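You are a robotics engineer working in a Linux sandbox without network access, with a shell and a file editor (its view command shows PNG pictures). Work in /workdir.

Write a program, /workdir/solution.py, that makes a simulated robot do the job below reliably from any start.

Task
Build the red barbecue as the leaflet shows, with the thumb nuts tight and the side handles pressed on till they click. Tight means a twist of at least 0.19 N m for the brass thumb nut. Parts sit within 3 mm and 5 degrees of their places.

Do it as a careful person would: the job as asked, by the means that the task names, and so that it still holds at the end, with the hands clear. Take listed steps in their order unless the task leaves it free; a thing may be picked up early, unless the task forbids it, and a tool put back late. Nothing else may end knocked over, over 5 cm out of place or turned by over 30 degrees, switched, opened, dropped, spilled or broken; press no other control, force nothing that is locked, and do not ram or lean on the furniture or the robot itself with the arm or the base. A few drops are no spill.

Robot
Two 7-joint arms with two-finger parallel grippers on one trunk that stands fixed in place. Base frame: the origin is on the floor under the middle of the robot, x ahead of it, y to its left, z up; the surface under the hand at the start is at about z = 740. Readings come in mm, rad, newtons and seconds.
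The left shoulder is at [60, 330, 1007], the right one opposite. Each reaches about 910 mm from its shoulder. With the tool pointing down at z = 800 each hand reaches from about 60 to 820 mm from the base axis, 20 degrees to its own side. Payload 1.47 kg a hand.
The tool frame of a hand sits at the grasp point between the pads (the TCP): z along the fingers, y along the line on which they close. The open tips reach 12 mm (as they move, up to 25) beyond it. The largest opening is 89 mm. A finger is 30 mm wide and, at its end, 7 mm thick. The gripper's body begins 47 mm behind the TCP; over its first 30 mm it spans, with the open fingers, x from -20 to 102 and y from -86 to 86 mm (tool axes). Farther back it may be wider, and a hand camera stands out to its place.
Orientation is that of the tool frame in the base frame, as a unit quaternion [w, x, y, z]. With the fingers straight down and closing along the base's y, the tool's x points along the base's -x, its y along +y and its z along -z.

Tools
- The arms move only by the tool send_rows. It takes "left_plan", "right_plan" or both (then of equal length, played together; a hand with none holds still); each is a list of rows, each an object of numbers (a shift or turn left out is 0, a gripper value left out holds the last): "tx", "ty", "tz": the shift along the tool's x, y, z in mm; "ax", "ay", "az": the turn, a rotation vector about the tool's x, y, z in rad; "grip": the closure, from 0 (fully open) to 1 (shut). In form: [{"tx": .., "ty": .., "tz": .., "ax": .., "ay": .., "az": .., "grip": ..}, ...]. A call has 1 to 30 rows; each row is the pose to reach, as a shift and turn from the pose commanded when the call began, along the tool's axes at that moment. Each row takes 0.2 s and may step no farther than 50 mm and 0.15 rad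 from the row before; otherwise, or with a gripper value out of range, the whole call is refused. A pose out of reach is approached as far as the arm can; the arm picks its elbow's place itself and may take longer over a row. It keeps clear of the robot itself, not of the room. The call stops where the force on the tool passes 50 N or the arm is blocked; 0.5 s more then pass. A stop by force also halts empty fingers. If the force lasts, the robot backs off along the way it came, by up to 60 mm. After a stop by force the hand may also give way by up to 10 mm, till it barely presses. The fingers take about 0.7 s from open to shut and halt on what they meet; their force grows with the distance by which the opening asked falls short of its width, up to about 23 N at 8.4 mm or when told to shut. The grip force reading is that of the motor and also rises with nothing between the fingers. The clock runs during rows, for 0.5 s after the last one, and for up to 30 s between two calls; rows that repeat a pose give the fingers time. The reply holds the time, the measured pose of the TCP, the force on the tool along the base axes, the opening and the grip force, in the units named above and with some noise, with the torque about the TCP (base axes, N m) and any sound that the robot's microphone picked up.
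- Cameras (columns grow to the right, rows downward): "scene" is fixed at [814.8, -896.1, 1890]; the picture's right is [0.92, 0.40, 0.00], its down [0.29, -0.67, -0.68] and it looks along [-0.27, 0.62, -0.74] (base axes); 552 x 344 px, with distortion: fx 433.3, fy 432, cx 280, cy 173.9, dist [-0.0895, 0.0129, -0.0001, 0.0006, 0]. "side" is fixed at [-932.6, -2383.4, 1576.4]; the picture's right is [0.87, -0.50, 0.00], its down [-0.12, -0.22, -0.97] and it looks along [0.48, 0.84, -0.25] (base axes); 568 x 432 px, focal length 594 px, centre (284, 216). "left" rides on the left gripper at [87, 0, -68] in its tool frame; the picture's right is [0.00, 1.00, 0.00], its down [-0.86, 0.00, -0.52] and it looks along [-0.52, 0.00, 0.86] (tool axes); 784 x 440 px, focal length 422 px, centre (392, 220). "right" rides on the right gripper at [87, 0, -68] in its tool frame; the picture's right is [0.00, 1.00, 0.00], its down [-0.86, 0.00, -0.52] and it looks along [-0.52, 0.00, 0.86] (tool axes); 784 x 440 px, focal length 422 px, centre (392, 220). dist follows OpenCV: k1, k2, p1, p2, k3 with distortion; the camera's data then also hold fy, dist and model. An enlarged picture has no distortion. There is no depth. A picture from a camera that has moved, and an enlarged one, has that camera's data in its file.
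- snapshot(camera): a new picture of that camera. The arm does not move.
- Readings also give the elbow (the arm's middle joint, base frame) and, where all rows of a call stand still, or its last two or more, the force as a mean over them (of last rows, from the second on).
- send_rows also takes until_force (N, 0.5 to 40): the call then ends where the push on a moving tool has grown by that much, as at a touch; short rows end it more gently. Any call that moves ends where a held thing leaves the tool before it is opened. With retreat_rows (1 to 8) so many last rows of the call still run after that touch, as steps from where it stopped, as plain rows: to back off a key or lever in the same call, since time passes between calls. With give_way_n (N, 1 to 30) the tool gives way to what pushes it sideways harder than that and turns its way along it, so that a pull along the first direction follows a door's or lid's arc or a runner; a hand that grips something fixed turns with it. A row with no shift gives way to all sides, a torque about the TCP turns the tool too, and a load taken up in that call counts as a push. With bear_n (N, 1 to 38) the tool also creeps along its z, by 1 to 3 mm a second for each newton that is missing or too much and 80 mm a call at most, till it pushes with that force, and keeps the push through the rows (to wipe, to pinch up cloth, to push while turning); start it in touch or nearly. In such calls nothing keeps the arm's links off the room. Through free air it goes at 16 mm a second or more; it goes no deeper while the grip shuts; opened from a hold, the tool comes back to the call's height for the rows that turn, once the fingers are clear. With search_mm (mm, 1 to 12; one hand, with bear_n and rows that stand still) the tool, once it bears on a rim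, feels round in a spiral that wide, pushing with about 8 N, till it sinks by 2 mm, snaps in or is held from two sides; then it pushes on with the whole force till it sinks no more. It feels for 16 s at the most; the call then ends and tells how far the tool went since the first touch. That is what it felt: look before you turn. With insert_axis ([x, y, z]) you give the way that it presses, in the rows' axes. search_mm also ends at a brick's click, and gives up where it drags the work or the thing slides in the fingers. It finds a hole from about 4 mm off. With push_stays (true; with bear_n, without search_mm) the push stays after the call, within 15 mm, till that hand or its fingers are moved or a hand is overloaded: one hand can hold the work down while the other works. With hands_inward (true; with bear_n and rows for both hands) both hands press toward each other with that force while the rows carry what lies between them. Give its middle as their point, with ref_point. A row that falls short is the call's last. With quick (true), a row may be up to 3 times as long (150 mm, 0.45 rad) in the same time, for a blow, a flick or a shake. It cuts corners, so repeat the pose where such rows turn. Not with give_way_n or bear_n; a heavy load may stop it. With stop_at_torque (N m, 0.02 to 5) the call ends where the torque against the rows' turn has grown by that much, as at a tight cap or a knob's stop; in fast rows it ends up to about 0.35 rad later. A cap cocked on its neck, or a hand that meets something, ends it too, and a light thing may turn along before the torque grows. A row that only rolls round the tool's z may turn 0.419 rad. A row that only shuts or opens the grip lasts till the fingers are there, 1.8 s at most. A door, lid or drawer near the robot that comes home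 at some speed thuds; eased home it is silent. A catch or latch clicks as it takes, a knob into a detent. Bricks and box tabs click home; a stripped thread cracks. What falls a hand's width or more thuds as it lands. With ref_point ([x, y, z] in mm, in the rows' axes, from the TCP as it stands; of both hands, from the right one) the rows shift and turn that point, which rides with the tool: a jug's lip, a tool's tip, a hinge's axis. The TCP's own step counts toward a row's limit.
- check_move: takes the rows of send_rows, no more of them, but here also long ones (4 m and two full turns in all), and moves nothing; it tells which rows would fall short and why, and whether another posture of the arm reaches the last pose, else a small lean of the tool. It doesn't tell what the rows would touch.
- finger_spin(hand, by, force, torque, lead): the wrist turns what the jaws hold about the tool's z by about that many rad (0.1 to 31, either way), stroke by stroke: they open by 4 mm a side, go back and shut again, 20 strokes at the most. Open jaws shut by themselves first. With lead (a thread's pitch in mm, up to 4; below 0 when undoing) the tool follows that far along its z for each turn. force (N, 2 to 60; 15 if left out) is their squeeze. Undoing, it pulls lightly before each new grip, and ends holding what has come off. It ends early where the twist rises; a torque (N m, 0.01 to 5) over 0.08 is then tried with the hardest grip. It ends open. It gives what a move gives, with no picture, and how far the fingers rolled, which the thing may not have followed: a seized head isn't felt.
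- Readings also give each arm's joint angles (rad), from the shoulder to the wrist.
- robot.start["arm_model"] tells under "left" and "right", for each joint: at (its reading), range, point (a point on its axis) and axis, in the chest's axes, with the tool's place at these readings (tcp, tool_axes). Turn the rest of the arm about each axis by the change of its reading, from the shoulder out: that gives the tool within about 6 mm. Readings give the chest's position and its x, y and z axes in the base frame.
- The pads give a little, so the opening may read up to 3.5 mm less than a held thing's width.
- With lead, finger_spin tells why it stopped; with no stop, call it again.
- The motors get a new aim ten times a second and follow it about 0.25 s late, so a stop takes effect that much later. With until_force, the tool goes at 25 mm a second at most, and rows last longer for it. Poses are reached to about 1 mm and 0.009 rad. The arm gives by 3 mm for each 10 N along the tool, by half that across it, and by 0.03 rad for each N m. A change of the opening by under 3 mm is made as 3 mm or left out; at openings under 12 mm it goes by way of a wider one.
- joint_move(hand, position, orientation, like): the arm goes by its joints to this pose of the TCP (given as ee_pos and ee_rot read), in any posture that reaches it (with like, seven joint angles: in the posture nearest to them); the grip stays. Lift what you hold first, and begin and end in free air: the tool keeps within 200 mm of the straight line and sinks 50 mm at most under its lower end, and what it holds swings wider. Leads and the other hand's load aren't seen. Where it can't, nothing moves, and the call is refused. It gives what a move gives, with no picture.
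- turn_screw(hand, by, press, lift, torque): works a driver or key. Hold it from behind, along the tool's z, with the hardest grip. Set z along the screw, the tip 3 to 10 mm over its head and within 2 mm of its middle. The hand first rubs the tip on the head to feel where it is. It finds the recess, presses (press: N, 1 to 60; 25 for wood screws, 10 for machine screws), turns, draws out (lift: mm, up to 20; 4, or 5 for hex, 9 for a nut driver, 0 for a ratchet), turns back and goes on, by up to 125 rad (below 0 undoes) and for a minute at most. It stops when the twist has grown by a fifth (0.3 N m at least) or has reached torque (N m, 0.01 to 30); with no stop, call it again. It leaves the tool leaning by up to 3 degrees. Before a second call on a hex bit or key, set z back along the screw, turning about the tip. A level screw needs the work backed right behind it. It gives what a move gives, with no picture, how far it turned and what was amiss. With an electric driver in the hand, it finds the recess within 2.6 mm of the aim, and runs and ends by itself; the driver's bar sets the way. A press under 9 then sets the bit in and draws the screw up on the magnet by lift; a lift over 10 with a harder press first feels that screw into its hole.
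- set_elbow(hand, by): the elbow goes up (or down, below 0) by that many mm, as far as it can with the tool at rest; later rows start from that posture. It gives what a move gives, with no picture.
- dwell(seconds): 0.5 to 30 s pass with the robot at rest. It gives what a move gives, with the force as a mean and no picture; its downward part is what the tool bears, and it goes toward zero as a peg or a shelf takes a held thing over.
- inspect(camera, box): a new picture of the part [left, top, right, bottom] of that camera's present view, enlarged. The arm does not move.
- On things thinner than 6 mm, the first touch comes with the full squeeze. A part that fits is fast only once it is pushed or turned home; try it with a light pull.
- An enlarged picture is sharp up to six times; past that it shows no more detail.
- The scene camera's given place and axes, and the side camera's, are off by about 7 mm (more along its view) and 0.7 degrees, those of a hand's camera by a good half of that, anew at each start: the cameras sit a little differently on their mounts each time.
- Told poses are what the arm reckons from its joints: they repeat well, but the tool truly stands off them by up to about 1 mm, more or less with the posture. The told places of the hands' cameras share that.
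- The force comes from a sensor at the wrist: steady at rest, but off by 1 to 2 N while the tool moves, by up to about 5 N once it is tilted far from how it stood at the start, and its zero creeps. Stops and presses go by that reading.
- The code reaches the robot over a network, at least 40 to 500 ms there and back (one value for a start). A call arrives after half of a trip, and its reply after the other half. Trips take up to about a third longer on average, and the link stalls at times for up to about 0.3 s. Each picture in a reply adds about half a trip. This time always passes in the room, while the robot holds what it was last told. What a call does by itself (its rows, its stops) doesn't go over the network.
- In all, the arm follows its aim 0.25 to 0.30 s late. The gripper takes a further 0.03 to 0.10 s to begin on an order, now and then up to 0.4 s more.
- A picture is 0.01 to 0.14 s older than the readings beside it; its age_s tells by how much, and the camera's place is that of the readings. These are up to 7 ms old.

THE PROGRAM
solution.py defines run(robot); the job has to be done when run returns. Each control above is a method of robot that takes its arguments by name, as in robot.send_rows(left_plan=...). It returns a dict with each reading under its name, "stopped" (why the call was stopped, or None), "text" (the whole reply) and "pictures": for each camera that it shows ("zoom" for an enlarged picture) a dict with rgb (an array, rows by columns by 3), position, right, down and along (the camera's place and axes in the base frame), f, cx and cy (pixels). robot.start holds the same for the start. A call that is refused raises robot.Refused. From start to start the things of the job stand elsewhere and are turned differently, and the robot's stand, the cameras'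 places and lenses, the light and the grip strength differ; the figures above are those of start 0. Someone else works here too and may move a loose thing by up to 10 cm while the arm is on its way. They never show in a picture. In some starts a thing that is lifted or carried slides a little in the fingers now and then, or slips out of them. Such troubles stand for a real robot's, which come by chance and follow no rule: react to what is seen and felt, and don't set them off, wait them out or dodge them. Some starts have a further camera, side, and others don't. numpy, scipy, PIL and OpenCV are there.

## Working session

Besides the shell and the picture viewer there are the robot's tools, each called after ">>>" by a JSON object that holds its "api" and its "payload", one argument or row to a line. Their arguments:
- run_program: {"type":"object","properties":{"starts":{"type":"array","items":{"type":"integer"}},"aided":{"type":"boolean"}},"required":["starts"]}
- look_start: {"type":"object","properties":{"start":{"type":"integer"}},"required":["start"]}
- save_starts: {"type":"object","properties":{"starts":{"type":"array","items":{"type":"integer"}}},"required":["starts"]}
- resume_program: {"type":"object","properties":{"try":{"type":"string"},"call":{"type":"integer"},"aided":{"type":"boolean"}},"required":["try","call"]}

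Start 0 reads:
time: 0.0
left_ee_pos: [398.9, 234.8, 1061.8]
left_ee_rot: [0.001, -0.001, 1.0, 0.0]
left_contact_force: [0.0, 0.0, 0.0]
left_ft_torque: [0.0, 0.0, 0.0]
left_gripper_width: 88.8
left_grasp_force: 0.0
left_joint angles: [1.436, -0.742, -0.813, 2.155, -0.513, 1.552, -2.354]
left_elbow: [75.0, 504.9, 1247.0]
right_ee_pos: [376.0, -111.4, 1123.7]
right_ee_rot: [-0.001, 0.001, 1.0, 0.0]
right_contact_force: [0.0, 0.0, 0.0]
right_ft_torque: [0.0, 0.0, 0.0]
right_gripper_width: 88.8
right_grasp_force: 0.1
right_joint angles: [0.977, -0.316, -0.302, 1.895, -0.091, 1.548, -2.445]
right_elbow: [48.9, -374.1, 1300.9]
chest position: [-0.1, 0.2, 1007.0]
chest axes: [[1.0, 0.0, 0.0], [0.0, 1.0, 0.0], [0.0, 0.0, 1.0]]
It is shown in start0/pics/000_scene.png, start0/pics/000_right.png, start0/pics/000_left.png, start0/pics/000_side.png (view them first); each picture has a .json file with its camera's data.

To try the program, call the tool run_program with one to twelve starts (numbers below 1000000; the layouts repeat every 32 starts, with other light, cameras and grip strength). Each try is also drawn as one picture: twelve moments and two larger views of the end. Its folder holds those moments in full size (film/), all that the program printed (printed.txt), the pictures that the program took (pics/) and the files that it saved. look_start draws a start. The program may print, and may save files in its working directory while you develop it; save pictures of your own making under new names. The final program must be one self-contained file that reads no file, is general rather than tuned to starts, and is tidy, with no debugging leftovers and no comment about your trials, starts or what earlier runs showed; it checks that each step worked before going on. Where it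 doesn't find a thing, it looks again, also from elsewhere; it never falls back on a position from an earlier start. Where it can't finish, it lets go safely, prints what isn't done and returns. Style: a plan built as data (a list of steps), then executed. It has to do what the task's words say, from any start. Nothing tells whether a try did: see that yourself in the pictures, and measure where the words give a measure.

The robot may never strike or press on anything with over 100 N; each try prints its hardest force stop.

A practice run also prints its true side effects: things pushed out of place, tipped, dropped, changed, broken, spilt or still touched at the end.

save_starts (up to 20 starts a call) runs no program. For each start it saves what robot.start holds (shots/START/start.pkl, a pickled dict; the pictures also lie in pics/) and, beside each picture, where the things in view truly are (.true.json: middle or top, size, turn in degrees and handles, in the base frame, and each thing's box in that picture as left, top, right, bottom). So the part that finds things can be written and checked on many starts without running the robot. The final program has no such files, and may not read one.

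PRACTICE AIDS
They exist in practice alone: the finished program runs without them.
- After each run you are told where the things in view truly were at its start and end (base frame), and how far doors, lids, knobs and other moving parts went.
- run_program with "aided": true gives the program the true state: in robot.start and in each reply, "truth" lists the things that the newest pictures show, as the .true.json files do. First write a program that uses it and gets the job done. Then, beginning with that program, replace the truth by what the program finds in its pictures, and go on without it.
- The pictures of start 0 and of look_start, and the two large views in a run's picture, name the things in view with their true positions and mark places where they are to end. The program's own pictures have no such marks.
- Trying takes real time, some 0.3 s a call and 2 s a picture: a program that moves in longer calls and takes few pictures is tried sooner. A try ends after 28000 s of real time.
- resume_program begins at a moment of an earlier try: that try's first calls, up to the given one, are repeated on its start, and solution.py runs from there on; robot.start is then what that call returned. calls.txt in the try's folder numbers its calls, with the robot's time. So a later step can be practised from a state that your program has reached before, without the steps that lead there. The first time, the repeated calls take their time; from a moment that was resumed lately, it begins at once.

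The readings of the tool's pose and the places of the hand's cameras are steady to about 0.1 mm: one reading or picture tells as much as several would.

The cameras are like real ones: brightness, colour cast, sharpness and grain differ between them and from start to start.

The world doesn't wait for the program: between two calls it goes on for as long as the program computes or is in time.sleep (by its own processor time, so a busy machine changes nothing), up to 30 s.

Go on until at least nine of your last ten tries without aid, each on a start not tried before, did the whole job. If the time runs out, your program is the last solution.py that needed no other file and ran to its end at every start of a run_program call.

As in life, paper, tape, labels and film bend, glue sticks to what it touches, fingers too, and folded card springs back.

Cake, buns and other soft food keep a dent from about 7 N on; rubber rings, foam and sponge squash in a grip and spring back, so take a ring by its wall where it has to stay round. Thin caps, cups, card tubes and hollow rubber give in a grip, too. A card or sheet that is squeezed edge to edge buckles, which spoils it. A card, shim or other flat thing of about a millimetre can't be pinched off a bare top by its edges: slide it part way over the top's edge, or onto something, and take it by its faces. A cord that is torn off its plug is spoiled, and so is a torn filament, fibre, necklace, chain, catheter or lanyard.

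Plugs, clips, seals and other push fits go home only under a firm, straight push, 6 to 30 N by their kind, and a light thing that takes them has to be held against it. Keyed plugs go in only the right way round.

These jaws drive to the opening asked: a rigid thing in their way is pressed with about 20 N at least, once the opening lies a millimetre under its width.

```bash
cd /workdir; ls -laR . | head -50; for f in start0/pics/*.json; do echo $f; cat $f; echo; done; nproc; free -g; python3 -V; pip list 2>/dev/null
```

```text
.:
total 16
drwxr-xr-x  4 agent agent 4096 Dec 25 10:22 .
drwxr-xr-x 22 root  root  4096 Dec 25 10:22 ..
drwxr-xr-x  2 agent agent 4096 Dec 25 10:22 pics
drwxr-xr-x  3 agent agent 4096 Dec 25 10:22 start0

./pics:
total 8
drwxr-xr-x 2 agent agent 4096 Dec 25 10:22 .
drwxr-xr-x 4 agent agent 4096 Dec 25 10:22 ..

./start0:
total 12
drwxr-xr-x 3 agent agent 4096 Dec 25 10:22 .
drwxr-xr-x 4 agent agent 4096 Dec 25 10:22 ..
drwxr-xr-x 2 agent agent 4096 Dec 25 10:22 pics

./start0/pics:
total 1512
drwxr-xr-x 2 agent agent   4096 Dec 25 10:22 .
drwxr-xr-x 3 agent agent   4096 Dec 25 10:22 ..
-rw-r--r-- 1 agent agent    192 Jan  1  1970 000_left.json
-rw-r--r-- 1 agent agent 429218 Jan  1  1970 000_left.png
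-rw-r--r-- 1 agent agent    190 Jan  1  1970 000_right.json
-rw-r--r-- 1 agent agent 408998 Jan  1  1970 000_right.png
-rw-r--r-- 1 agent agent    274 Jan  1  1970 000_scene.json
-rw-r--r-- 1 agent agent 314129 Jan  1  1970 000_scene.png
-rw-r--r-- 1 agent agent    199 Jan  1  1970 000_side.json
-rw-r--r-- 1 agent agent 368491 Jan  1  1970 000_side.png
start0/pics/000_left.json
{"position": [312.0, 234.8, 1130.0], "right": [-0.001, 1.0, 0.0001], "down": [0.8545, 0.0008, 0.5193], "along": [0.5193, 0.0006, -0.8545], "f": 421.9, "cx": 392.0, "cy": 220.0, "age_s": 0.035}
start0/pics/000_right.json
{"position": [288.9, -111.0, 1192.2], "right": [0.0021, 1.0, 0.0004], "down": [0.856, -0.002, 0.517], "along": [0.517, -0.0008, -0.856], "f": 421.9, "cx": 392.0, "cy": 220.0, "age_s": 0.028}
start0/pics/000_scene.json
{"position": [814.8, -896.1, 1890.0], "right": [0.9173, 0.3982, 0.0], "down": [0.2927, -0.6743, -0.678], "along": [-0.2699, 0.6219, -0.7351], "f": 433.3, "cx": 280.0, "cy": 173.9, "fy": 432.0, "dist": [-0.0895, 0.0129, -0.0001, 0.0006, 0], "model": "radial", "age_s": 0.119}
start0/pics/000_side.json
{"position": [-932.6, -2383.4, 1576.4], "right": [0.8657, -0.5006, 0.0], "down": [-0.1248, -0.2158, -0.9684], "along": [0.4848, 0.8384, -0.2493], "f": 593.5, "cx": 284.0, "cy": 216.0, "age_s": 0.087}
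2
               total        used        free      shared  buff/cache   available
Mem:               3           0           3           0           0           3
Swap:              0           0           0
Python 3.13.15
```

View /workdir/start0/pics/000_scene.png

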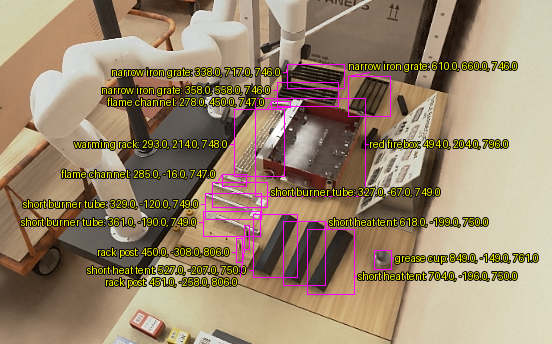

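View /workdir/start0/pics/000_right.png

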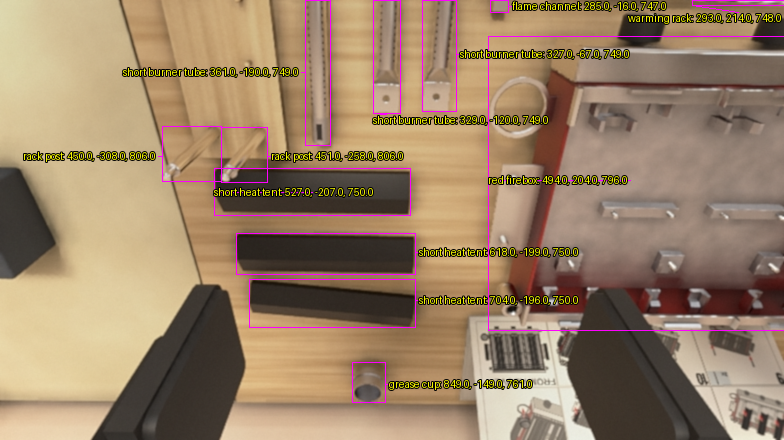

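View /workdir/start0/pics/000_left.png

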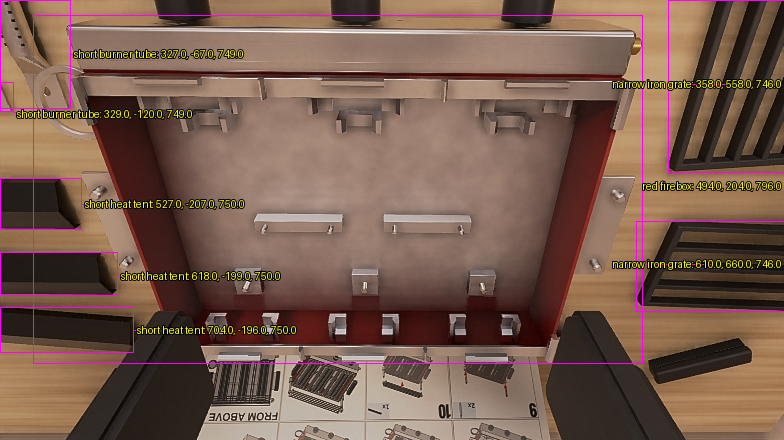

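View /workdir/start0/pics/000_side.png

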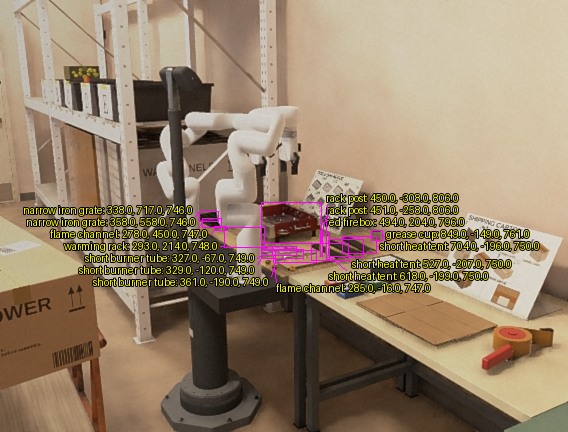

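>>> {"api": "save_starts", "payload": {
  "starts": [0,1,2,3,4,5,6,7,8,9,10,11,12,13,14,15]
}}

```text
shots/0: start.pkl, pics/000_scene.true.json, pics/000_right.true.json, pics/000_left.true.json, pics/000_side.true.json
shots/1: start.pkl, pics/000_scene.true.json, pics/000_right.true.json, pics/000_left.true.json, pics/000_side.true.json
shots/2: start.pkl, pics/000_scene.true.json, pics/000_right.true.json, pics/000_left.true.json, pics/000_side.true.json
shots/3: start.pkl, pics/000_scene.true.json, pics/000_right.true.json, pics/000_left.true.json, pics/000_side.true.json
shots/4: start.pkl, pics/000_scene.true.json, pics/000_right.true.json, pics/000_left.true.json, pics/000_side.true.json
shots/5: start.pkl, pics/000_scene.true.json, pics/000_right.true.json, pics/000_left.true.json, pics/000_side.true.json
shots/6: start.pkl, pics/000_scene.true.json, pics/000_right.true.json, pics/000_left.true.json, pics/000_side.true.json
shots/7: start.pkl, pics/000_scene.true.json, pics/000_right.true.json, pics/000_left.true.json, pics/000_side.true.json
shots/8: start.pkl, pics/000_scene.true.json, pics/000_right.true.json, pics/000_left.true.json, pics/000_side.true.json
shots/9: start.pkl, pics/000_scene.true.json, pics/000_right.true.json, pics/000_left.true.json, pics/000_side.true.json
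shots/10: start.pkl, pics/000_scene.true.json, pics/000_right.true.json, pics/000_left.true.json, pics/000_side.true.json
shots/11: start.pkl, pics/000_scene.true.json, pics/000_right.true.json, pics/000_left.true.json, pics/000_side.true.json
shots/12: start.pkl, pics/000_scene.true.json, pics/000_right.true.json, pics/000_left.true.json, pics/000_side.true.json
shots/13: start.pkl, pics/000_scene.true.json, pics/000_right.true.json, pics/000_left.true.json, pics/000_side.true.json
shots/14: start.pkl, pics/000_scene.true.json, pics/000_right.true.json, pics/000_left.true.json, pics/000_side.true.json
shots/15: start.pkl, pics/000_scene.true.json, pics/000_right.true.json, pics/000_left.true.json, pics/000_side.true.json
```

```bash
cd /workdir; ls -la shots/0 shots/0/pics; cat shots/0/pics/000_scene.true.json; echo; cat shots/0/pics/000_left.true.json; python3 -c "
import pickle
d=pickle.load(open('shots/0/start.pkl','rb'))
for k,v in d.items():
    if k=='pictures':
        for c,p in v.items(): print(c,{a:(b if a!='rgb' else b.shape) for a,b in p.items()})
    else: print(k,':',v)
"
```

```text
shots/0:
total 3316
drwxr-xr-x  3 agent agent    4096 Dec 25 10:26 .
drwxr-xr-x 18 agent agent    4096 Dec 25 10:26 ..
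drwxr-xr-x  2 agent agent    4096 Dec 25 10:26 pics
-rw-r--r--  1 agent agent 3380722 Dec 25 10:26 start.pkl

shots/0/pics:
total 1520
drwxr-xr-x 2 agent agent   4096 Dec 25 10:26 .
drwxr-xr-x 3 agent agent   4096 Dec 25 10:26 ..
-rw-r--r-- 1 agent agent    192 Jan  1  1970 000_left.json
-rw-r--r-- 1 agent agent 437037 Jan  1  1970 000_left.png
-rw-r--r-- 1 agent agent   2558 Jan  1  1970 000_left.true.json
-rw-r--r-- 1 agent agent    190 Jan  1  1970 000_right.json
-rw-r--r-- 1 agent agent 401593 Jan  1  1970 000_right.png
-rw-r--r-- 1 agent agent   2680 Jan  1  1970 000_right.true.json
-rw-r--r-- 1 agent agent    274 Jan  1  1970 000_scene.json
-rw-r--r-- 1 agent agent 299221 Jan  1  1970 000_scene.png
-rw-r--r-- 1 agent agent   2805 Jan  1  1970 000_scene.true.json
-rw-r--r-- 1 agent agent    199 Jan  1  1970 000_side.json
-rw-r--r-- 1 agent agent 365531 Jan  1  1970 000_side.png
-rw-r--r-- 1 agent agent   2781 Jan  1  1970 000_side.true.json
{"time_s": 0.0, "things": [{"name": "red firebox", "centre": [494.0, 204.0, 796.0], "size": [462.0, 290.0, 111.0], "yaw": -90.0, "tilt": 0, "foot_top_z": [740.0, 851.0], "box": [255, 98, 365, 196]}, {"name": "short burner tube", "centre": [327.0, -67.0, 749.0], "size": [28.0, 202.0, 19.0], "yaw": -91.0, "tilt": 0, "foot_top_z": [740.0, 759.0], "box": [212, 182, 267, 207]}, {"name": "short heat tent", "centre": [527.0, -207.0, 750.0], "size": [54.0, 226.0, 20.0], "yaw": 0.0, "tilt": 0, "foot_top_z": [740.0, 760.0], "box": [253, 214, 297, 277]}, {"name": "narrow iron grate", "centre": [358.0, 558.0, 746.0], "size": [112.0, 250.0, 13.0], "yaw": -86.0, "tilt": 0, "foot_top_z": [740.0, 753.0], "box": [277, 82, 338, 106]}, {"name": "short burner tube", "centre": [329.0, -120.0, 749.0], "size": [28.0, 202.0, 19.0], "yaw": -92.0, "tilt":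 0, "foot_top_z": [740.0, 759.0], "box": [205, 193, 261, 219]}, {"name": "short heat tent", "centre": [618.0, -199.0, 750.0], "size": [54.0, 226.0, 20.0], "yaw": 0.0, "tilt": 0, "foot_top_z": [740.0, 760.0], "box": [283, 221, 325, 285]}, {"name": "narrow iron grate", "centre": [338.0, 717.0, 746.0], "size": [112.0, 250.0, 13.0], "yaw": -86.0, "tilt": 0, "foot_top_z": [740.0, 753.0], "box": [287, 64, 344, 88]}, {"name": "short burner tube", "centre": [361.0, -190.0, 749.0], "size": [28.0, 202.0, 19.0], "yaw": 88.0, "tilt": 0, "foot_top_z": [740.0, 759.0], "box": [203, 211, 260, 236]}, {"name": "short heat tent", "centre": [704.0, -196.0, 750.0], "size": [54.0, 226.0, 20.0], "yaw": -6.0, "tilt": 0, "foot_top_z": [740.0, 760.0], "box": [307, 229, 354, 294]}, {"name": "narrow iron grate", "centre": [610.0, 660.0, 746.0], "size": [112.0, 250.0, 13.0], "yaw": -3.0, "tilt": 0, "foot_top_z": [740.0, 753.0], "box": [348, 76, 390, 116]}, {"name": "flame channel", "centre": [278.0, 450.0, 747.0], "size": [90.0, 13.0, 14.0], "yaw": 16.0, "tilt": 0, "foot_top_z": [740.0, 754.0], "box": [271, 101, 290, 107]}, {"name": "rack post", "centre": [451.0, -258.0, 806.0], "size": [12.0, 12.0, 124.0], "yaw": -91.0, "tilt": 0, "foot_top_z": [744.0, 868.0], "box": [244, 225, 249, 249]}, {"name": "flame channel", "centre": [285.0, -16.0, 747.0], "size": [90.0, 13.0, 14.0], "yaw": 0.0, "tilt": 0, "foot_top_z": [740.0, 754.0], "box": [222, 174, 246, 186]}, {"name": "rack post", "centre": [450.0, -308.0, 806.0], "size": [12.0, 12.0, 124.0], "yaw": -91.0, "tilt": 0, "foot_top_z": [744.0, 868.0], "box": [236, 238, 242, 262]}, {"name": "warming rack", "centre": [293.0, 214.0, 748.0], "size": [403.0, 56.0, 16.0], "yaw": -92.0, "tilt": 0, "foot_top_z": [740.0, 756.0], "box": [234, 109, 284, 176]}, {"name":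 "grease cup", "centre": [849.0, -149.0, 761.0], "size": [51.0, 51.0, 42.0], "yaw": -1.0, "tilt": 0, "foot_top_z": [740.0, 782.0], "box": [374, 250, 391, 269]}]}
{"time_s": 0.0, "things": [{"name": "red firebox", "centre": [494.0, 204.0, 796.0], "size": [462.0, 290.0, 111.0], "yaw": -90.0, "tilt": 0, "foot_top_z": [740.0, 851.0], "box": [33, 15, 642, 363]}, {"name": "short burner tube", "centre": [327.0, -67.0, 749.0], "size": [28.0, 202.0, 19.0], "yaw": -91.0, "tilt": 0, "foot_top_z": [740.0, 759.0], "box": [0, 0, 70, 108]}, {"name": "short heat tent", "centre": [527.0, -207.0, 750.0], "size": [54.0, 226.0, 20.0], "yaw": 0.0, "tilt": 0, "foot_top_z": [740.0, 760.0], "box": [0, 178, 81, 229]}, {"name": "narrow iron grate", "centre": [358.0, 558.0, 746.0], "size": [112.0, 250.0, 13.0], "yaw": -86.0, "tilt": 0, "foot_top_z": [740.0, 753.0], "box": [668, 0, 784, 172]}, {"name": "short burner tube", "centre": [329.0, -120.0, 749.0], "size": [28.0, 202.0, 19.0], "yaw": -92.0, "tilt": 0, "foot_top_z": [740.0, 759.0], "box": [0, 82, 13, 111]}, {"name": "short heat tent", "centre": [618.0, -199.0, 750.0], "size": [54.0, 226.0, 20.0], "yaw": 0.0, "tilt": 0, "foot_top_z": [740.0, 760.0], "box": [0, 252, 117, 295]}, {"name": "narrow iron grate", "centre": [338.0, 717.0, 746.0], "size": [112.0, 250.0, 13.0], "yaw": -86.0, "tilt": 0, "foot_top_z": [740.0, 753.0]}, {"name": "short burner tube", "centre": [361.0, -190.0, 749.0], "size": [28.0, 202.0, 19.0], "yaw": 88.0, "tilt": 0, "foot_top_z": [740.0, 759.0]}, {"name": "short heat tent", "centre": [704.0, -196.0, 750.0], "size": [54.0, 226.0, 20.0], "yaw": -6.0, "tilt": 0, "foot_top_z": [740.0, 760.0], "box": [0, 307, 133, 352]}, {"name": "narrow iron grate", "centre": [610.0, 660.0, 746.0], "size": [112.0, 250.0, 13.0], "yaw": -3.0,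 "tilt": 0, "foot_top_z": [740.0, 753.0], "box": [636, 221, 784, 311]}, {"name": "flame channel", "centre": [278.0, 450.0, 747.0], "size": [90.0, 13.0, 14.0], "yaw": 16.0, "tilt": 0, "foot_top_z": [740.0, 754.0]}, {"name": "rack post", "centre": [451.0, -258.0, 806.0], "size": [12.0, 12.0, 124.0], "yaw": -91.0, "tilt": 0, "foot_top_z": [744.0, 868.0]}, {"name": "flame channel", "centre": [285.0, -16.0, 747.0], "size": [90.0, 13.0, 14.0], "yaw": 0.0, "tilt": 0, "foot_top_z": [740.0, 754.0]}, {"name": "rack post", "centre": [450.0, -308.0, 806.0], "size": [12.0, 12.0, 124.0], "yaw": -91.0, "tilt": 0, "foot_top_z": [744.0, 868.0]}, {"name": "warming rack", "centre": [293.0, 214.0, 748.0], "size": [403.0, 56.0, 16.0], "yaw": -92.0, "tilt": 0, "foot_top_z": [740.0, 756.0]}, {"name": "grease cup", "centre": [849.0, -149.0, 761.0], "size": [51.0, 51.0, 42.0], "yaw": -1.0, "tilt": 0, "foot_top_z": [740.0, 782.0]}]}stopped : None
text : time: 0.0
left_ee_pos: [398.9, 234.8, 1061.8]
left_ee_rot: [0.001, -0.001, 1.0, 0.0]
left_contact_force: [0.0, 0.0, 0.0]
left_ft_torque: [0.0, 0.0, 0.0]
left_gripper_width: 88.8
left_grasp_force: 0.0
left_joint angles: [1.436, -0.742, -0.813, 2.155, -0.513, 1.552, -2.354]
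left_elbow: [75.0, 504.9, 1247.0]
right_ee_pos: [376.0, -111.4, 1123.7]
right_ee_rot: [-0.001, 0.001, 1.0, 0.0]
right_contact_force: [0.0, 0.0, 0.0]
right_ft_torque: [0.0, 0.0, 0.0]
right_gripper_width: 88.8
right_grasp_force: 0.1
right_joint angles: [0.977, -0.316, -0.302, 1.895, -0.091, 1.548, -2.445]
right_elbow: [48.9, -374.1, 1300.9]
chest position: [-0.1, 0.2, 1007.0]
chest axes: [[1.0, 0.0, 0.0], [0.0, 1.0, 0.0], [0.0, 0.0, 1.0]]
time : 0.0
left_ee_pos : [398.9, 234.8, 1061.8]
left_ee_rot : [0.001, -0.001, 1.0, 0.0]
left_contact_force : [0.0, 0.0, 0.0]
left_ft_torque : [0.0, 0.0, 0.0]
left_gripper_width : 88.8
left_grasp_force : 0.0
left_joint angles : [1.436, -0.742, -0.813, 2.155, -0.513, 1.552, -2.354]
left_elbow : [75.0, 504.9, 1247.0]
right_ee_pos : [376.0, -111.4, 1123.7]
right_ee_rot : [-0.001, 0.001, 1.0, 0.0]
right_contact_force : [0.0, 0.0, 0.0]
right_ft_torque : [0.0, 0.0, 0.0]
right_gripper_width : 88.8
right_grasp_force : 0.1
right_joint angles : [0.977, -0.316, -0.302, 1.895, -0.091, 1.548, -2.445]
right_elbow : [48.9, -374.1, 1300.9]
chest position : [-0.1, 0.2, 1007.0]
chest axes : [[1.0, 0.0, 0.0], [0.0, 1.0, 0.0], [0.0, 0.0, 1.0]]
scene {'position': array([ 814.8, -896.1, 1890. ]), 'right': array([0.9173, 0.3982, 0.    ]), 'down': array([ 0.2927, -0.6743, -0.678 ]), 'along': array([-0.2699,  0.6219, -0.7351]), 'f': 433.3, 'cx': 280.0, 'cy': 173.9, 'fy': 432.0, 'dist': array([-0.0895,  0.0129, -0.0001,  0.0006,  0.    ]), 'model': 'radial', 'age_s': 0.119, 'rgb': (344, 552, 3)}
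right {'position': array([ 288.9, -111. , 1192.2]), 'right': array([2.1e-03, 1.0e+00, 4.0e-04]), 'down': array([ 0.856, -0.002,  0.517]), 'along': array([ 5.17e-01, -8.00e-04, -8.56e-01]), 'f': 421.9, 'cx': 392.0, 'cy': 220.0, 'age_s': 0.028, 'rgb': (440, 784, 3)}
left {'position': array([ 312. ,  234.8, 1130. ]), 'right': array([-1.e-03,  1.e+00,  1.e-04]), 'down': array([8.545e-01, 8.000e-04, 5.193e-01]), 'along': array([ 5.193e-01,  6.000e-04, -8.545e-01]), 'f': 421.9, 'cx': 392.0, 'cy': 220.0, 'age_s': 0.035, 'rgb': (440, 784, 3)}
side {'position': array([ -932.6, -2383.4,  1576.4]), 'right': array([ 0.8657, -0.5006,  0.    ]), 'down': array([-0.1248, -0.2158, -0.9684]), 'along': array([ 0.4848,  0.8384, -0.2493]), 'f': 593.5, 'cx': 284.0, 'cy': 216.0, 'age_s': 0.087, 'rgb': (432, 568, 3)}
arm_model : {'left': {'at': [1.43676, -0.74194, -0.81297, 2.15478, -0.514, 1.5509, -2.35515], 'range': [[-3.05433, 3.05433], [-2.02458, 2.05949], [-3.05433, 3.05433], [-0.05236, 3.15905], [-3.05433, 3.05433], [-1.65806, 3.10669], [-3.05433, 3.05433]], 'point': [[60.0, 330.0, 0.0], [60.0, 330.0, 0.0], [33.6, 526.2, 216.0], [74.9, 504.9, 240.4], [344.8, 288.7, 301.4], [344.8, 288.7, 301.4], [398.7, 235.0, 204.5]], 'axis': [[0.0, 0.0, -1.0], [0.991, 0.1336, 0.0], [0.0903, -0.6696, -0.7372], [0.6096, 0.6225, -0.4908], [-0.7068, 0.7071, 0.019], [0.7073, 0.7069, 0.0009], [-0.0013, 0.0001, 1.0]], 'slides': [False, False, False, False, False, False, False], 'tcp': [398.9, 235.0, 54.7], 'tool_axes': [[-1.0, -0.0009, -0.0013], [-0.0009, 1.0, -0.0001], [0.0013, -0.0001, -1.0]]}, 'right': {'at': [0.97826, -0.31503, -0.30107, 1.89525, -0.09093, 1.54898, -2.4459], 'range': [[-3.05433, 3.05433], [-2.02458, 2.05949], [-3.05433, 3.05433], [-0.05236, 3.15905], [-3.05433, 3.05433], [-1.65806, 3.10669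], [-3.05433, 3.05433]], 'point': [[60.0, -330.0, 0.0], [60.0, -330.0, 0.0], [9.3, -405.3, 278.6], [48.8, -374.5, 294.1], [318.1, -160.0, 363.5], [318.1, -160.0, 363.5], [376.4, -111.4, 266.4]], 'axis': [[0.0, 0.0, 1.0], [-0.8295, 0.5585, 0.0], [-0.173, -0.257, 0.9508], [-0.6347, 0.7672, 0.0919], [0.769, 0.6389, -0.0226], [-0.639, 0.7692, 0.0011], [-0.0013, 0.0003, -1.0]], 'slides': [False, False, False, False, False, False, False], 'tcp': [376.2, -111.4, 116.7], 'tool_axes': [[-1.0, 0.0024, 0.0013], [0.0024, 1.0, 0.0003], [-0.0013, 0.0003, -1.0]]}}
```

```bash
cd /workdir; mkdir -p tmp; python3 -c "
from PIL import Image
import numpy as np
for name,rng in (('a',range(0,6)),('b',range(6,12))):
    W=Image.new('RGB',(1104+552,688))
    for k,i in enumerate(rng):
        im=Image.open(f'shots/{i}/pics/000_scene.png')
        W.paste(im.resize((552,344)),((k%3)*552,(k//3)*344))
    W.save(f'tmp/scenes_{name}.png')
im=Image.open('shots/0/pics/000_scene.png').crop((180,40,460,320)).resize((1120,1120),Image.LANCZOS); im.save('tmp/s0.png')
"
python3 - <<'E'
import json,collections
for i in range(16):
    t=json.load(open(f'/workdir/shots/{i}/pics/000_scene.true.json'))['things']
    print(i, collections.Counter(x['name'] for x in t))
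    print('   ',[ (x['centre'],x['size'],x['yaw']) for x in t if 'firebox' in x['name']])
E
```

```text
0 Counter({'short burner tube': 3, 'short heat tent': 3, 'narrow iron grate': 3, 'flame channel': 2, 'rack post': 2, 'red firebox': 1, 'warming rack': 1, 'grease cup': 1})
    [([494.0, 204.0, 796.0], [462.0, 290.0, 111.0], -90.0)]
1 Counter({'short burner tube': 3, 'short heat tent': 3, 'narrow iron grate': 3, 'flame channel': 2, 'rack post': 2, 'red firebox': 1, 'warming rack': 1, 'grease cup': 1})
    [([591.0, -23.0, 796.0], [462.0, 290.0, 111.0], -87.0)]
2 Counter({'short burner tube': 3, 'short heat tent': 3, 'narrow iron grate': 3, 'flame channel': 2, 'rack post': 2, 'red firebox': 1, 'warming rack': 1, 'grease cup': 1})
    [([502.0, 134.0, 796.0], [462.0, 290.0, 111.0], -93.0)]
3 Counter({'short burner tube': 3, 'short heat tent': 3, 'narrow iron grate': 3, 'flame channel': 2, 'rack post': 2, 'red firebox': 1, 'warming rack': 1, 'grease cup': 1})
    [([551.0, 83.0, 796.0], [462.0, 290.0, 111.0], -88.0)]
4 Counter({'short burner tube': 3, 'short heat tent': 3, 'narrow iron grate': 3, 'flame channel': 2, 'rack post': 2, 'red firebox': 1, 'warming rack': 1, 'grease cup': 1})
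    [([554.0, 65.0, 796.0], [462.0, 290.0, 111.0], -90.0)]
5 Counter({'short burner tube': 3, 'short heat tent': 3, 'narrow iron grate': 3, 'flame channel': 2, 'rack post': 2, 'red firebox': 1, 'warming rack': 1, 'grease cup': 1})
    [([516.0, 12.0, 796.0], [462.0, 290.0, 111.0], -93.0)]
6 Counter({'short burner tube': 3, 'short heat tent': 3, 'narrow iron grate': 3, 'flame channel': 2, 'rack post': 2, 'red firebox': 1, 'warming rack': 1, 'grease cup': 1})
    [([554.0, 75.0, 796.0], [462.0, 290.0, 111.0], -91.0)]
7 Counter({'short burner tube': 3, 'short heat tent': 3, 'narrow iron grate': 3, 'flame channel': 2, 'rack post': 2, 'red firebox': 1, 'warming rack': 1, 'grease cup': 1})
    [([553.0, 84.0, 796.0], [462.0, 290.0, 111.0], -89.0)]
8 Counter({'short burner tube': 3, 'short heat tent': 3, 'narrow iron grate': 3, 'flame channel': 2, 'rack post': 2, 'red firebox': 1, 'warming rack': 1, 'grease cup': 1})
    [([566.0, -35.0, 796.0], [462.0, 290.0, 111.0], -96.0)]
9 Counter({'short burner tube': 3, 'short heat tent': 3, 'narrow iron grate': 3, 'flame channel': 2, 'rack post': 2, 'red firebox': 1, 'warming rack': 1, 'grease cup': 1})
    [([578.0, 107.0, 796.0], [462.0, 290.0, 111.0], -96.0)]
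10 Counter({'short burner tube': 3, 'short heat tent': 3, 'narrow iron grate': 3, 'flame channel': 2, 'rack post': 2, 'red firebox': 1, 'warming rack': 1, 'grease cup': 1})
    [([514.0, 176.0, 796.0], [462.0, 290.0, 111.0], -95.0)]
11 Counter({'short burner tube': 3, 'short heat tent': 3, 'narrow iron grate': 3, 'flame channel': 2, 'rack post': 2, 'red firebox': 1, 'warming rack': 1, 'grease cup': 1})
    [([510.0, 47.0, 796.0], [462.0, 290.0, 111.0], -89.0)]
12 Counter({'short burner tube': 3, 'short heat tent': 3, 'narrow iron grate': 3, 'flame channel': 2, 'rack post': 2, 'red firebox': 1, 'warming rack': 1, 'grease cup': 1})
    [([547.0, 80.0, 796.0], [462.0, 290.0, 111.0], -91.0)]
13 Counter({'short burner tube': 3, 'short heat tent': 3, 'narrow iron grate': 3, 'flame channel': 2, 'rack post': 2, 'red firebox': 1, 'warming rack': 1, 'grease cup': 1})
    [([525.0, 117.0, 796.0], [462.0, 290.0, 111.0], -92.0)]
14 Counter({'short burner tube': 3, 'short heat tent': 3, 'narrow iron grate': 3, 'flame channel': 2, 'rack post': 2, 'red firebox': 1, 'warming rack': 1, 'grease cup': 1})
    [([527.0, 193.0, 796.0], [462.0, 290.0, 111.0], -90.0)]
15 Counter({'short burner tube': 3, 'short heat tent': 3, 'narrow iron grate': 3, 'flame channel': 2, 'rack post': 2, 'red firebox': 1, 'warming rack': 1, 'grease cup': 1})
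    [([530.0, 78.0, 796.0], [462.0, 290.0, 111.0], -87.0)]
```

View /workdir/tmp/scenes_a.png

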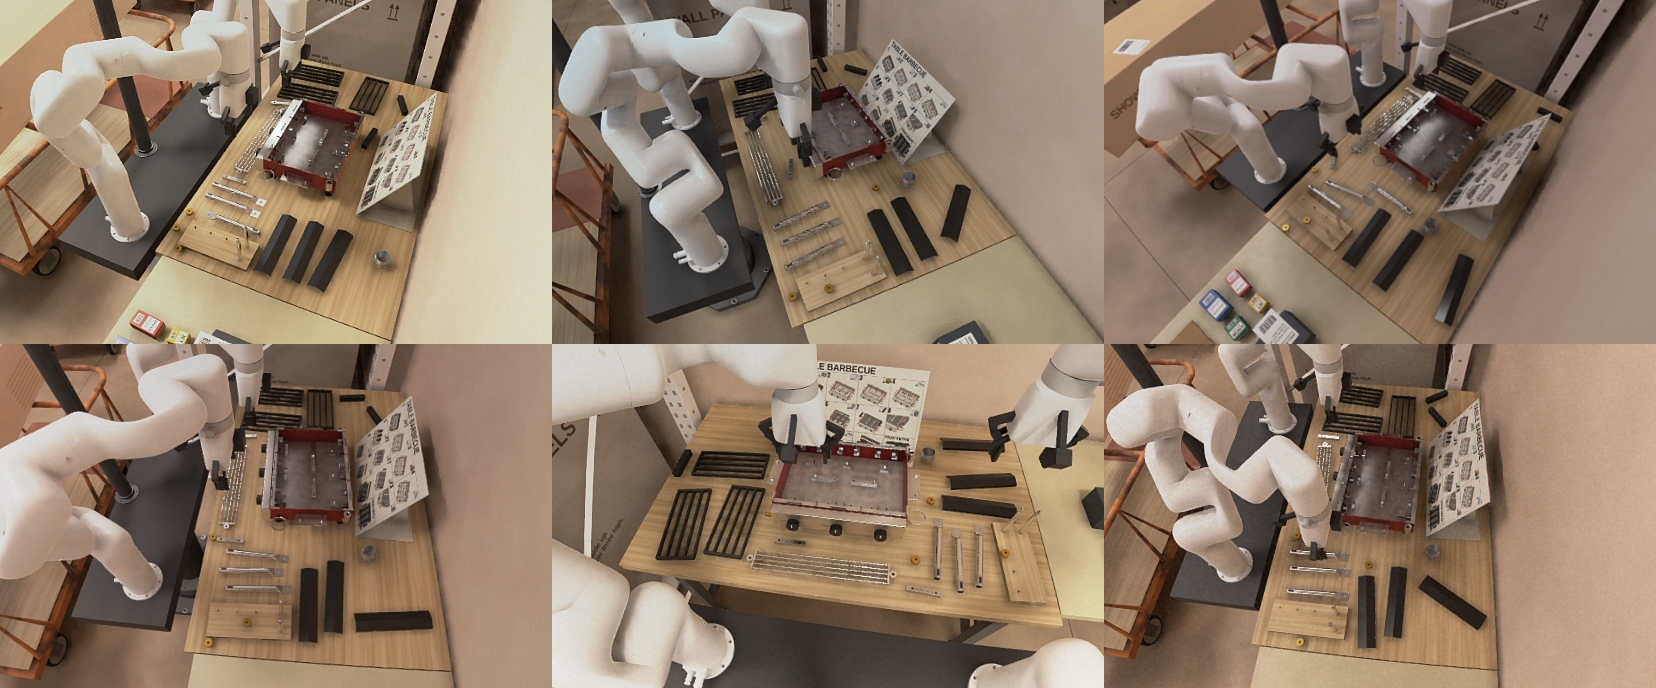

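View /workdir/tmp/s0.png

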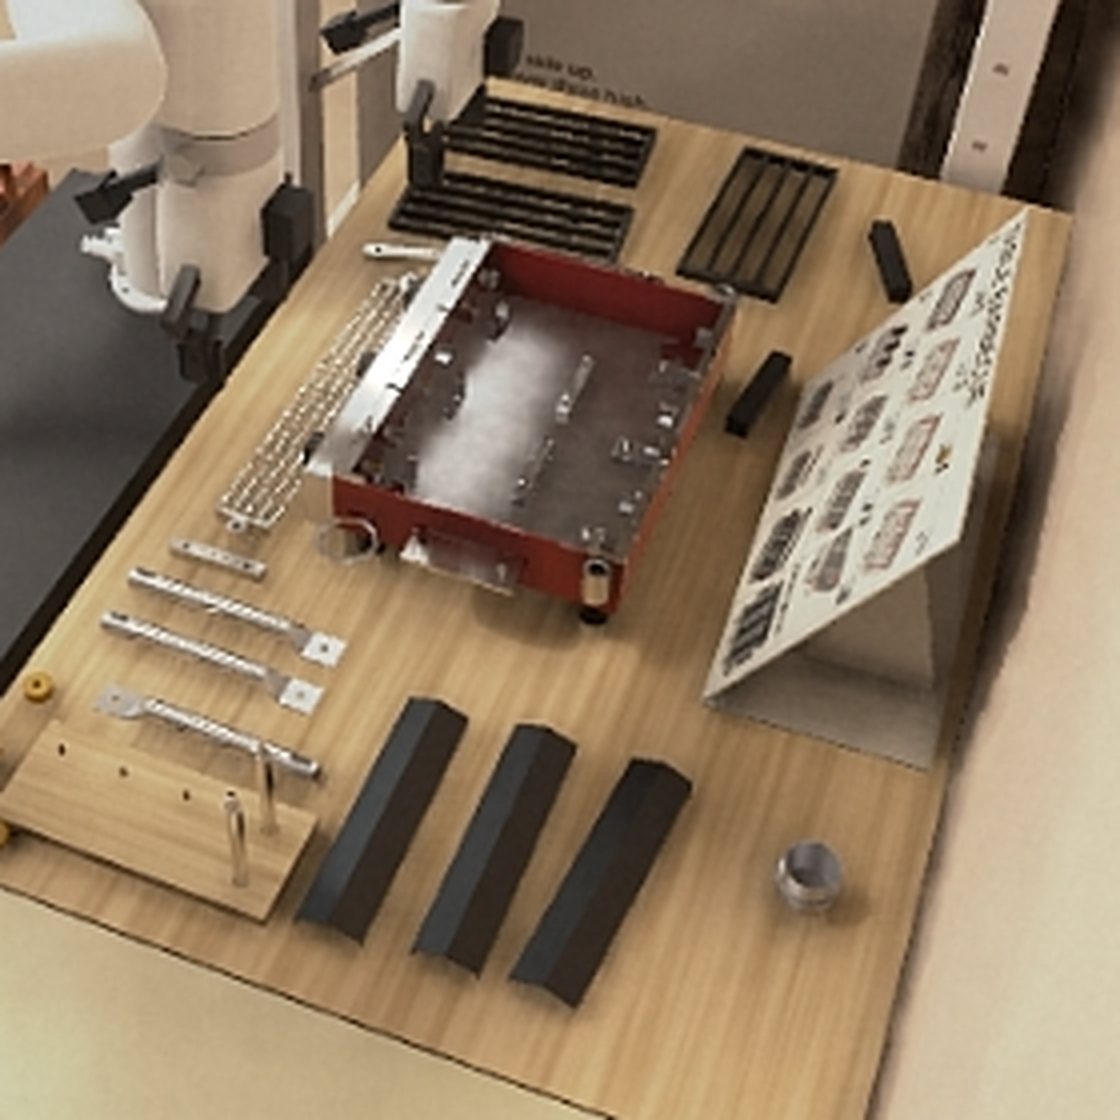

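>>> {"api": "save_starts", "payload": {
  "starts": [16,17,18,19,20,21,22,23,24,25,26,27,28,29,30,31]
}}

```text
shots/16: start.pkl, pics/000_scene.true.json, pics/000_right.true.json, pics/000_left.true.json, pics/000_side.true.json
shots/17: start.pkl, pics/000_scene.true.json, pics/000_right.true.json, pics/000_left.true.json, pics/000_side.true.json
shots/18: start.pkl, pics/000_scene.true.json, pics/000_right.true.json, pics/000_left.true.json, pics/000_side.true.json
shots/19: start.pkl, pics/000_scene.true.json, pics/000_right.true.json, pics/000_left.true.json, pics/000_side.true.json
shots/20: start.pkl, pics/000_scene.true.json, pics/000_right.true.json, pics/000_left.true.json, pics/000_side.true.json
shots/21: start.pkl, pics/000_scene.true.json, pics/000_right.true.json, pics/000_left.true.json, pics/000_side.true.json
shots/22: start.pkl, pics/000_scene.true.json, pics/000_right.true.json, pics/000_left.true.json, pics/000_side.true.json
shots/23: start.pkl, pics/000_scene.true.json, pics/000_right.true.json, pics/000_left.true.json, pics/000_side.true.json
shots/24: start.pkl, pics/000_scene.true.json, pics/000_right.true.json, pics/000_left.true.json, pics/000_side.true.json
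shots/25: start.pkl, pics/000_scene.true.json, pics/000_right.true.json, pics/000_left.true.json, pics/000_side.true.json
shots/26: start.pkl, pics/000_scene.true.json, pics/000_right.true.json, pics/000_left.true.json, pics/000_side.true.json
shots/27: start.pkl, pics/000_scene.true.json, pics/000_right.true.json, pics/000_left.true.json, pics/000_side.true.json
shots/28: start.pkl, pics/000_scene.true.json, pics/000_right.true.json, pics/000_left.true.json, pics/000_side.true.json
shots/29: start.pkl, pics/000_scene.true.json, pics/000_right.true.json, pics/000_left.true.json, pics/000_side.true.json
shots/30: start.pkl, pics/000_scene.true.json, pics/000_right.true.json, pics/000_left.true.json, pics/000_side.true.json
shots/31: start.pkl, pics/000_scene.true.json, pics/000_right.true.json, pics/000_left.true.json, pics/000_side.true.json
```

```bash
cd /workdir; cat > solution.py <<'E'
import numpy as np
from scipy.spatial.transform import Rotation as Rot

def quat_to_R(q): return Rot.from_quat([q[1],q[2],q[3],q[0]]).as_matrix()
DOWN=np.diag([-1.,1,-1])
def run(robot):
    st={'r':robot.start}
    def move(hand,p,R):
        r=st['r']
        p0=np.array(r[hand+'_ee_pos']);R0=quat_to_R(r[hand+'_ee_rot'])
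        d=R0.T@(np.array(p)-p0); w=Rot.from_matrix(R0.T@R).as_rotvec()
        n=int(max(np.linalg.norm(d)/40,np.linalg.norm(w)/0.12))+1
        rows=[dict(zip(('tx','ty','tz','ax','ay','az'),map(float,np.r_[d,w]*(i+1)/n))) for i in range(n)]
        r=robot.send_rows(**{hand+'_plan':rows}); st['r']=r
        print(r['text']); print(list(r.keys()), list(r['pictures'].keys()))
    R=Rot.from_euler('y',-0.55).as_matrix()@DOWN
    move('left',[560,190,1060],R)
    r=robot.snapshot(camera='left'); print(r['text'])
    for y in (0,110,220):
        for x in (150,310,470):
            r=robot.inspect(camera='left',box=[x,y,x+200,y+150])
    print(r['text'],{a:(b if a!='rgb' else b.shape) for a,b in r['pictures']['zoom'].items()})
E
```

```text
(no output)
```

>>> {"api": "run_program", "payload": {
  "starts": [0],
  "aided": true
}}

```text
start 0: the program ran to its end; ended at 2 s after 11 calls; force stops 0; side effects: none; picture: runs/003_start0/film.png
truly, at the start (base frame, mm): red firebox middle [494.0, 204.0, 796.0], turned -90.0 degrees; short burner tube middle [327.0, -67.0, 749.0], turned -91.0 degrees; short heat tent middle [527.0, -207.0, 750.0], turned 0.0 degrees; narrow iron grate middle [358.0, 558.0, 746.0], turned -86.0 degrees; short burner tube middle [329.0, -120.0, 749.0], turned -92.0 degrees; short heat tent middle [618.0, -199.0, 750.0], turned 0.0 degrees; narrow iron grate middle [338.0, 717.0, 746.0], turned -86.0 degrees; short burner tube middle [361.0, -190.0, 749.0], turned 88.0 degrees; short heat tent middle [704.0, -196.0, 750.0], turned -6.0 degrees; narrow iron grate middle [610.0, 660.0, 746.0], turned -3.0 degrees; flame channel middle [278.0, 450.0, 747.0], turned 16.0 degrees; rack post middle [451.0, -258.0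, 806.0], turned -91.0 degrees; flame channel middle [285.0, -16.0, 747.0], turned 0.0 degrees; rack post middle [450.0, -308.0, 806.0], turned -91.0 degrees; warming rack middle [293.0, 214.0, 748.0], turned -92.0 degrees; grease cup middle [849.0, -149.0, 761.0], turned -1.0 degrees
truly, at the end (base frame, mm): red firebox middle [494.0, 204.0, 796.0], turned -90.0 degrees; short burner tube middle [327.0, -67.0, 749.0], turned -91.0 degrees; short heat tent middle [527.0, -207.0, 750.0], turned 0.0 degrees; narrow iron grate middle [358.0, 558.0, 746.0], turned -86.0 degrees; short burner tube middle [329.0, -120.0, 749.0], turned -92.0 degrees; short heat tent middle [618.0, -199.0, 750.0], turned 0.0 degrees; narrow iron grate middle [338.0, 717.0, 746.0], turned -86.0 degrees; short burner tube middle [361.0, -190.0, 749.0], turned 88.0 degrees; short heat tent middle [704.0, -196.0, 750.0], turned -6.0 degrees; narrow iron grate middle [610.0, 660.0, 746.0], turned -3.0 degrees; flame channel middle [278.0, 450.0, 747.0], turned 16.0 degrees; rack post middle [451.0, -258.0, 806.0], turned -91.0 degrees; flame channel middle [285.0, -16.0, 747.0], turned 0.0 degrees; rack post middle [450.0, -308.0, 806.0], turned -91.0 degrees; warming rack middle [293.0, 214.0, 748.0], turned -92.0 degrees; grease cup middle [849.0, -149.0, 761.0], turned -1.0 degrees
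time: 1.6
left_ee_pos: [559.5, 190.0, 1059.5]
left_ee_rot: [0.27, 0.001, 0.963, 0.003]
left_contact_force: [0.0, -0.2, 0.3]
left_ft_torque: [0.01, 0.01, 0.01]
left_gripper_width: 88.8
left_grasp_force: 0.1
left_joint angles: [1.529, -0.478, -1.033, 2.155, -0.867, 0.883, -2.248]
left_elbow: [99.9, 442.9, 1280.2]
right_ee_pos: [376.0, -111.3, 1123.7]
right_ee_rot: [-0.001, 0.001, 1.0, 0.0]
right_contact_force: [0.0, 0.0, 0.1]
right_ft_torque: [0.01, 0.0, 0.0]
right_gripper_width: 88.8
right_grasp_force: 0.0
right_joint angles: [0.979, -0.316, -0.3, 1.895, -0.091, 1.55, -2.445]
right_elbow: [48.9, -374.1, 1300.9]
left joints allow a turn about the tool's z of: [0.873, -5.585]
chest position: [0.0, 0.2, 1007.0]
chest axes: [[1.0, 0.0, -0.0001], [0.0, 1.0, 0.0], [0.0001, 0.0, 1.0]]
['stopped', 'text', 'time', 'left_ee_pos', 'left_ee_rot', 'left_contact_force', 'left_ft_torque', 'left_gripper_width', 'left_grasp_force', 'left_joint angles', 'left_elbow', 'right_ee_pos', 'right_ee_rot', 'right_contact_force', 'right_ft_torque', 'right_gripper_width', 'right_grasp_force', 'right_joint angles', 'right_elbow', "left joints allow a turn about the tool's z of", 'chest position', 'chest axes', 'truth', 'pictures'] []
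taken
2.93 times; it has an f, cx and cy of its own {'position': array([ 450.1,  190. , 1072.7]), 'right': array([0.0016, 1.    , 0.0042]), 'down': array([ 0.4585, -0.0044,  0.8887]), 'along': array([ 8.887e-01,  5.000e-04, -4.585e-01]), 'f': 1237.7, 'cx': -130.1, 'cy': -0.0, 'age_s': 0.035, 'rgb': (440, 784, 3)}
```

```bash
cd /workdir; ls -R runs/003_start0 | head -60; cat runs/003_start0/calls.txt
```

```text
runs/003_start0:
calls.txt
film
film.png
pics
printed.txt
solution.py

runs/003_start0/film:
00_0s.png
01_0s.png
02_0s.png
03_0s.png
04_0s.png
05_0s.png
06_2s.png
07_2s.png
08_2s.png
09_2s.png
10_2s.png
11_2s.png

runs/003_start0/pics:
000_left.json
000_left.png
000_right.json
000_right.png
000_scene.json
000_scene.png
000_side.json
000_side.png
002_left.json
002_left.png
003_zoom.json
003_zoom.png
004_zoom.json
004_zoom.png
005_zoom.json
005_zoom.png
006_zoom.json
006_zoom.png
007_zoom.json
007_zoom.png
008_zoom.json
008_zoom.png
009_zoom.json
009_zoom.png
010_zoom.json
010_zoom.png
011_zoom.json
011_zoom.png
1 1.6 s send_rows
2 1.7 s snapshot
3 1.7 s inspect
4 1.8 s inspect
5 1.9 s inspect
6 2.0 s inspect
7 2.1 s inspect
8 2.2 s inspect
9 2.2 s inspect
10 2.3 s inspect
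11 2.4 s inspect
```

View /workdir/runs/003_start0/film.png

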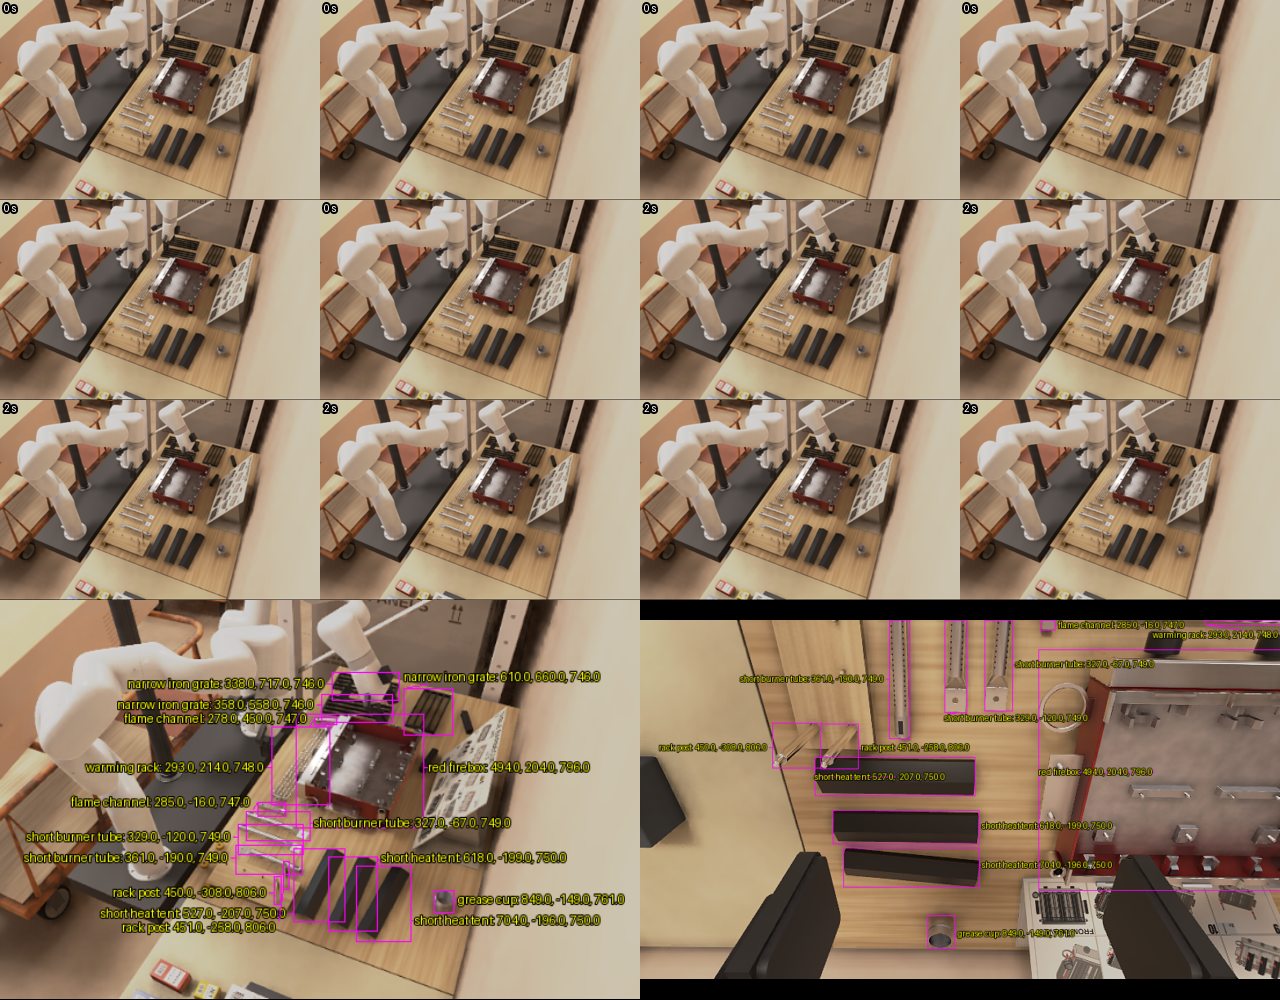

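```bash
cd /workdir; python3 -c "
from PIL import Image
im=Image.open('runs/003_start0/pics/002_left.png').rotate(180).resize((1568,880),Image.LANCZOS); im.save('tmp/a.png')
"
```

```text
(no output)
```

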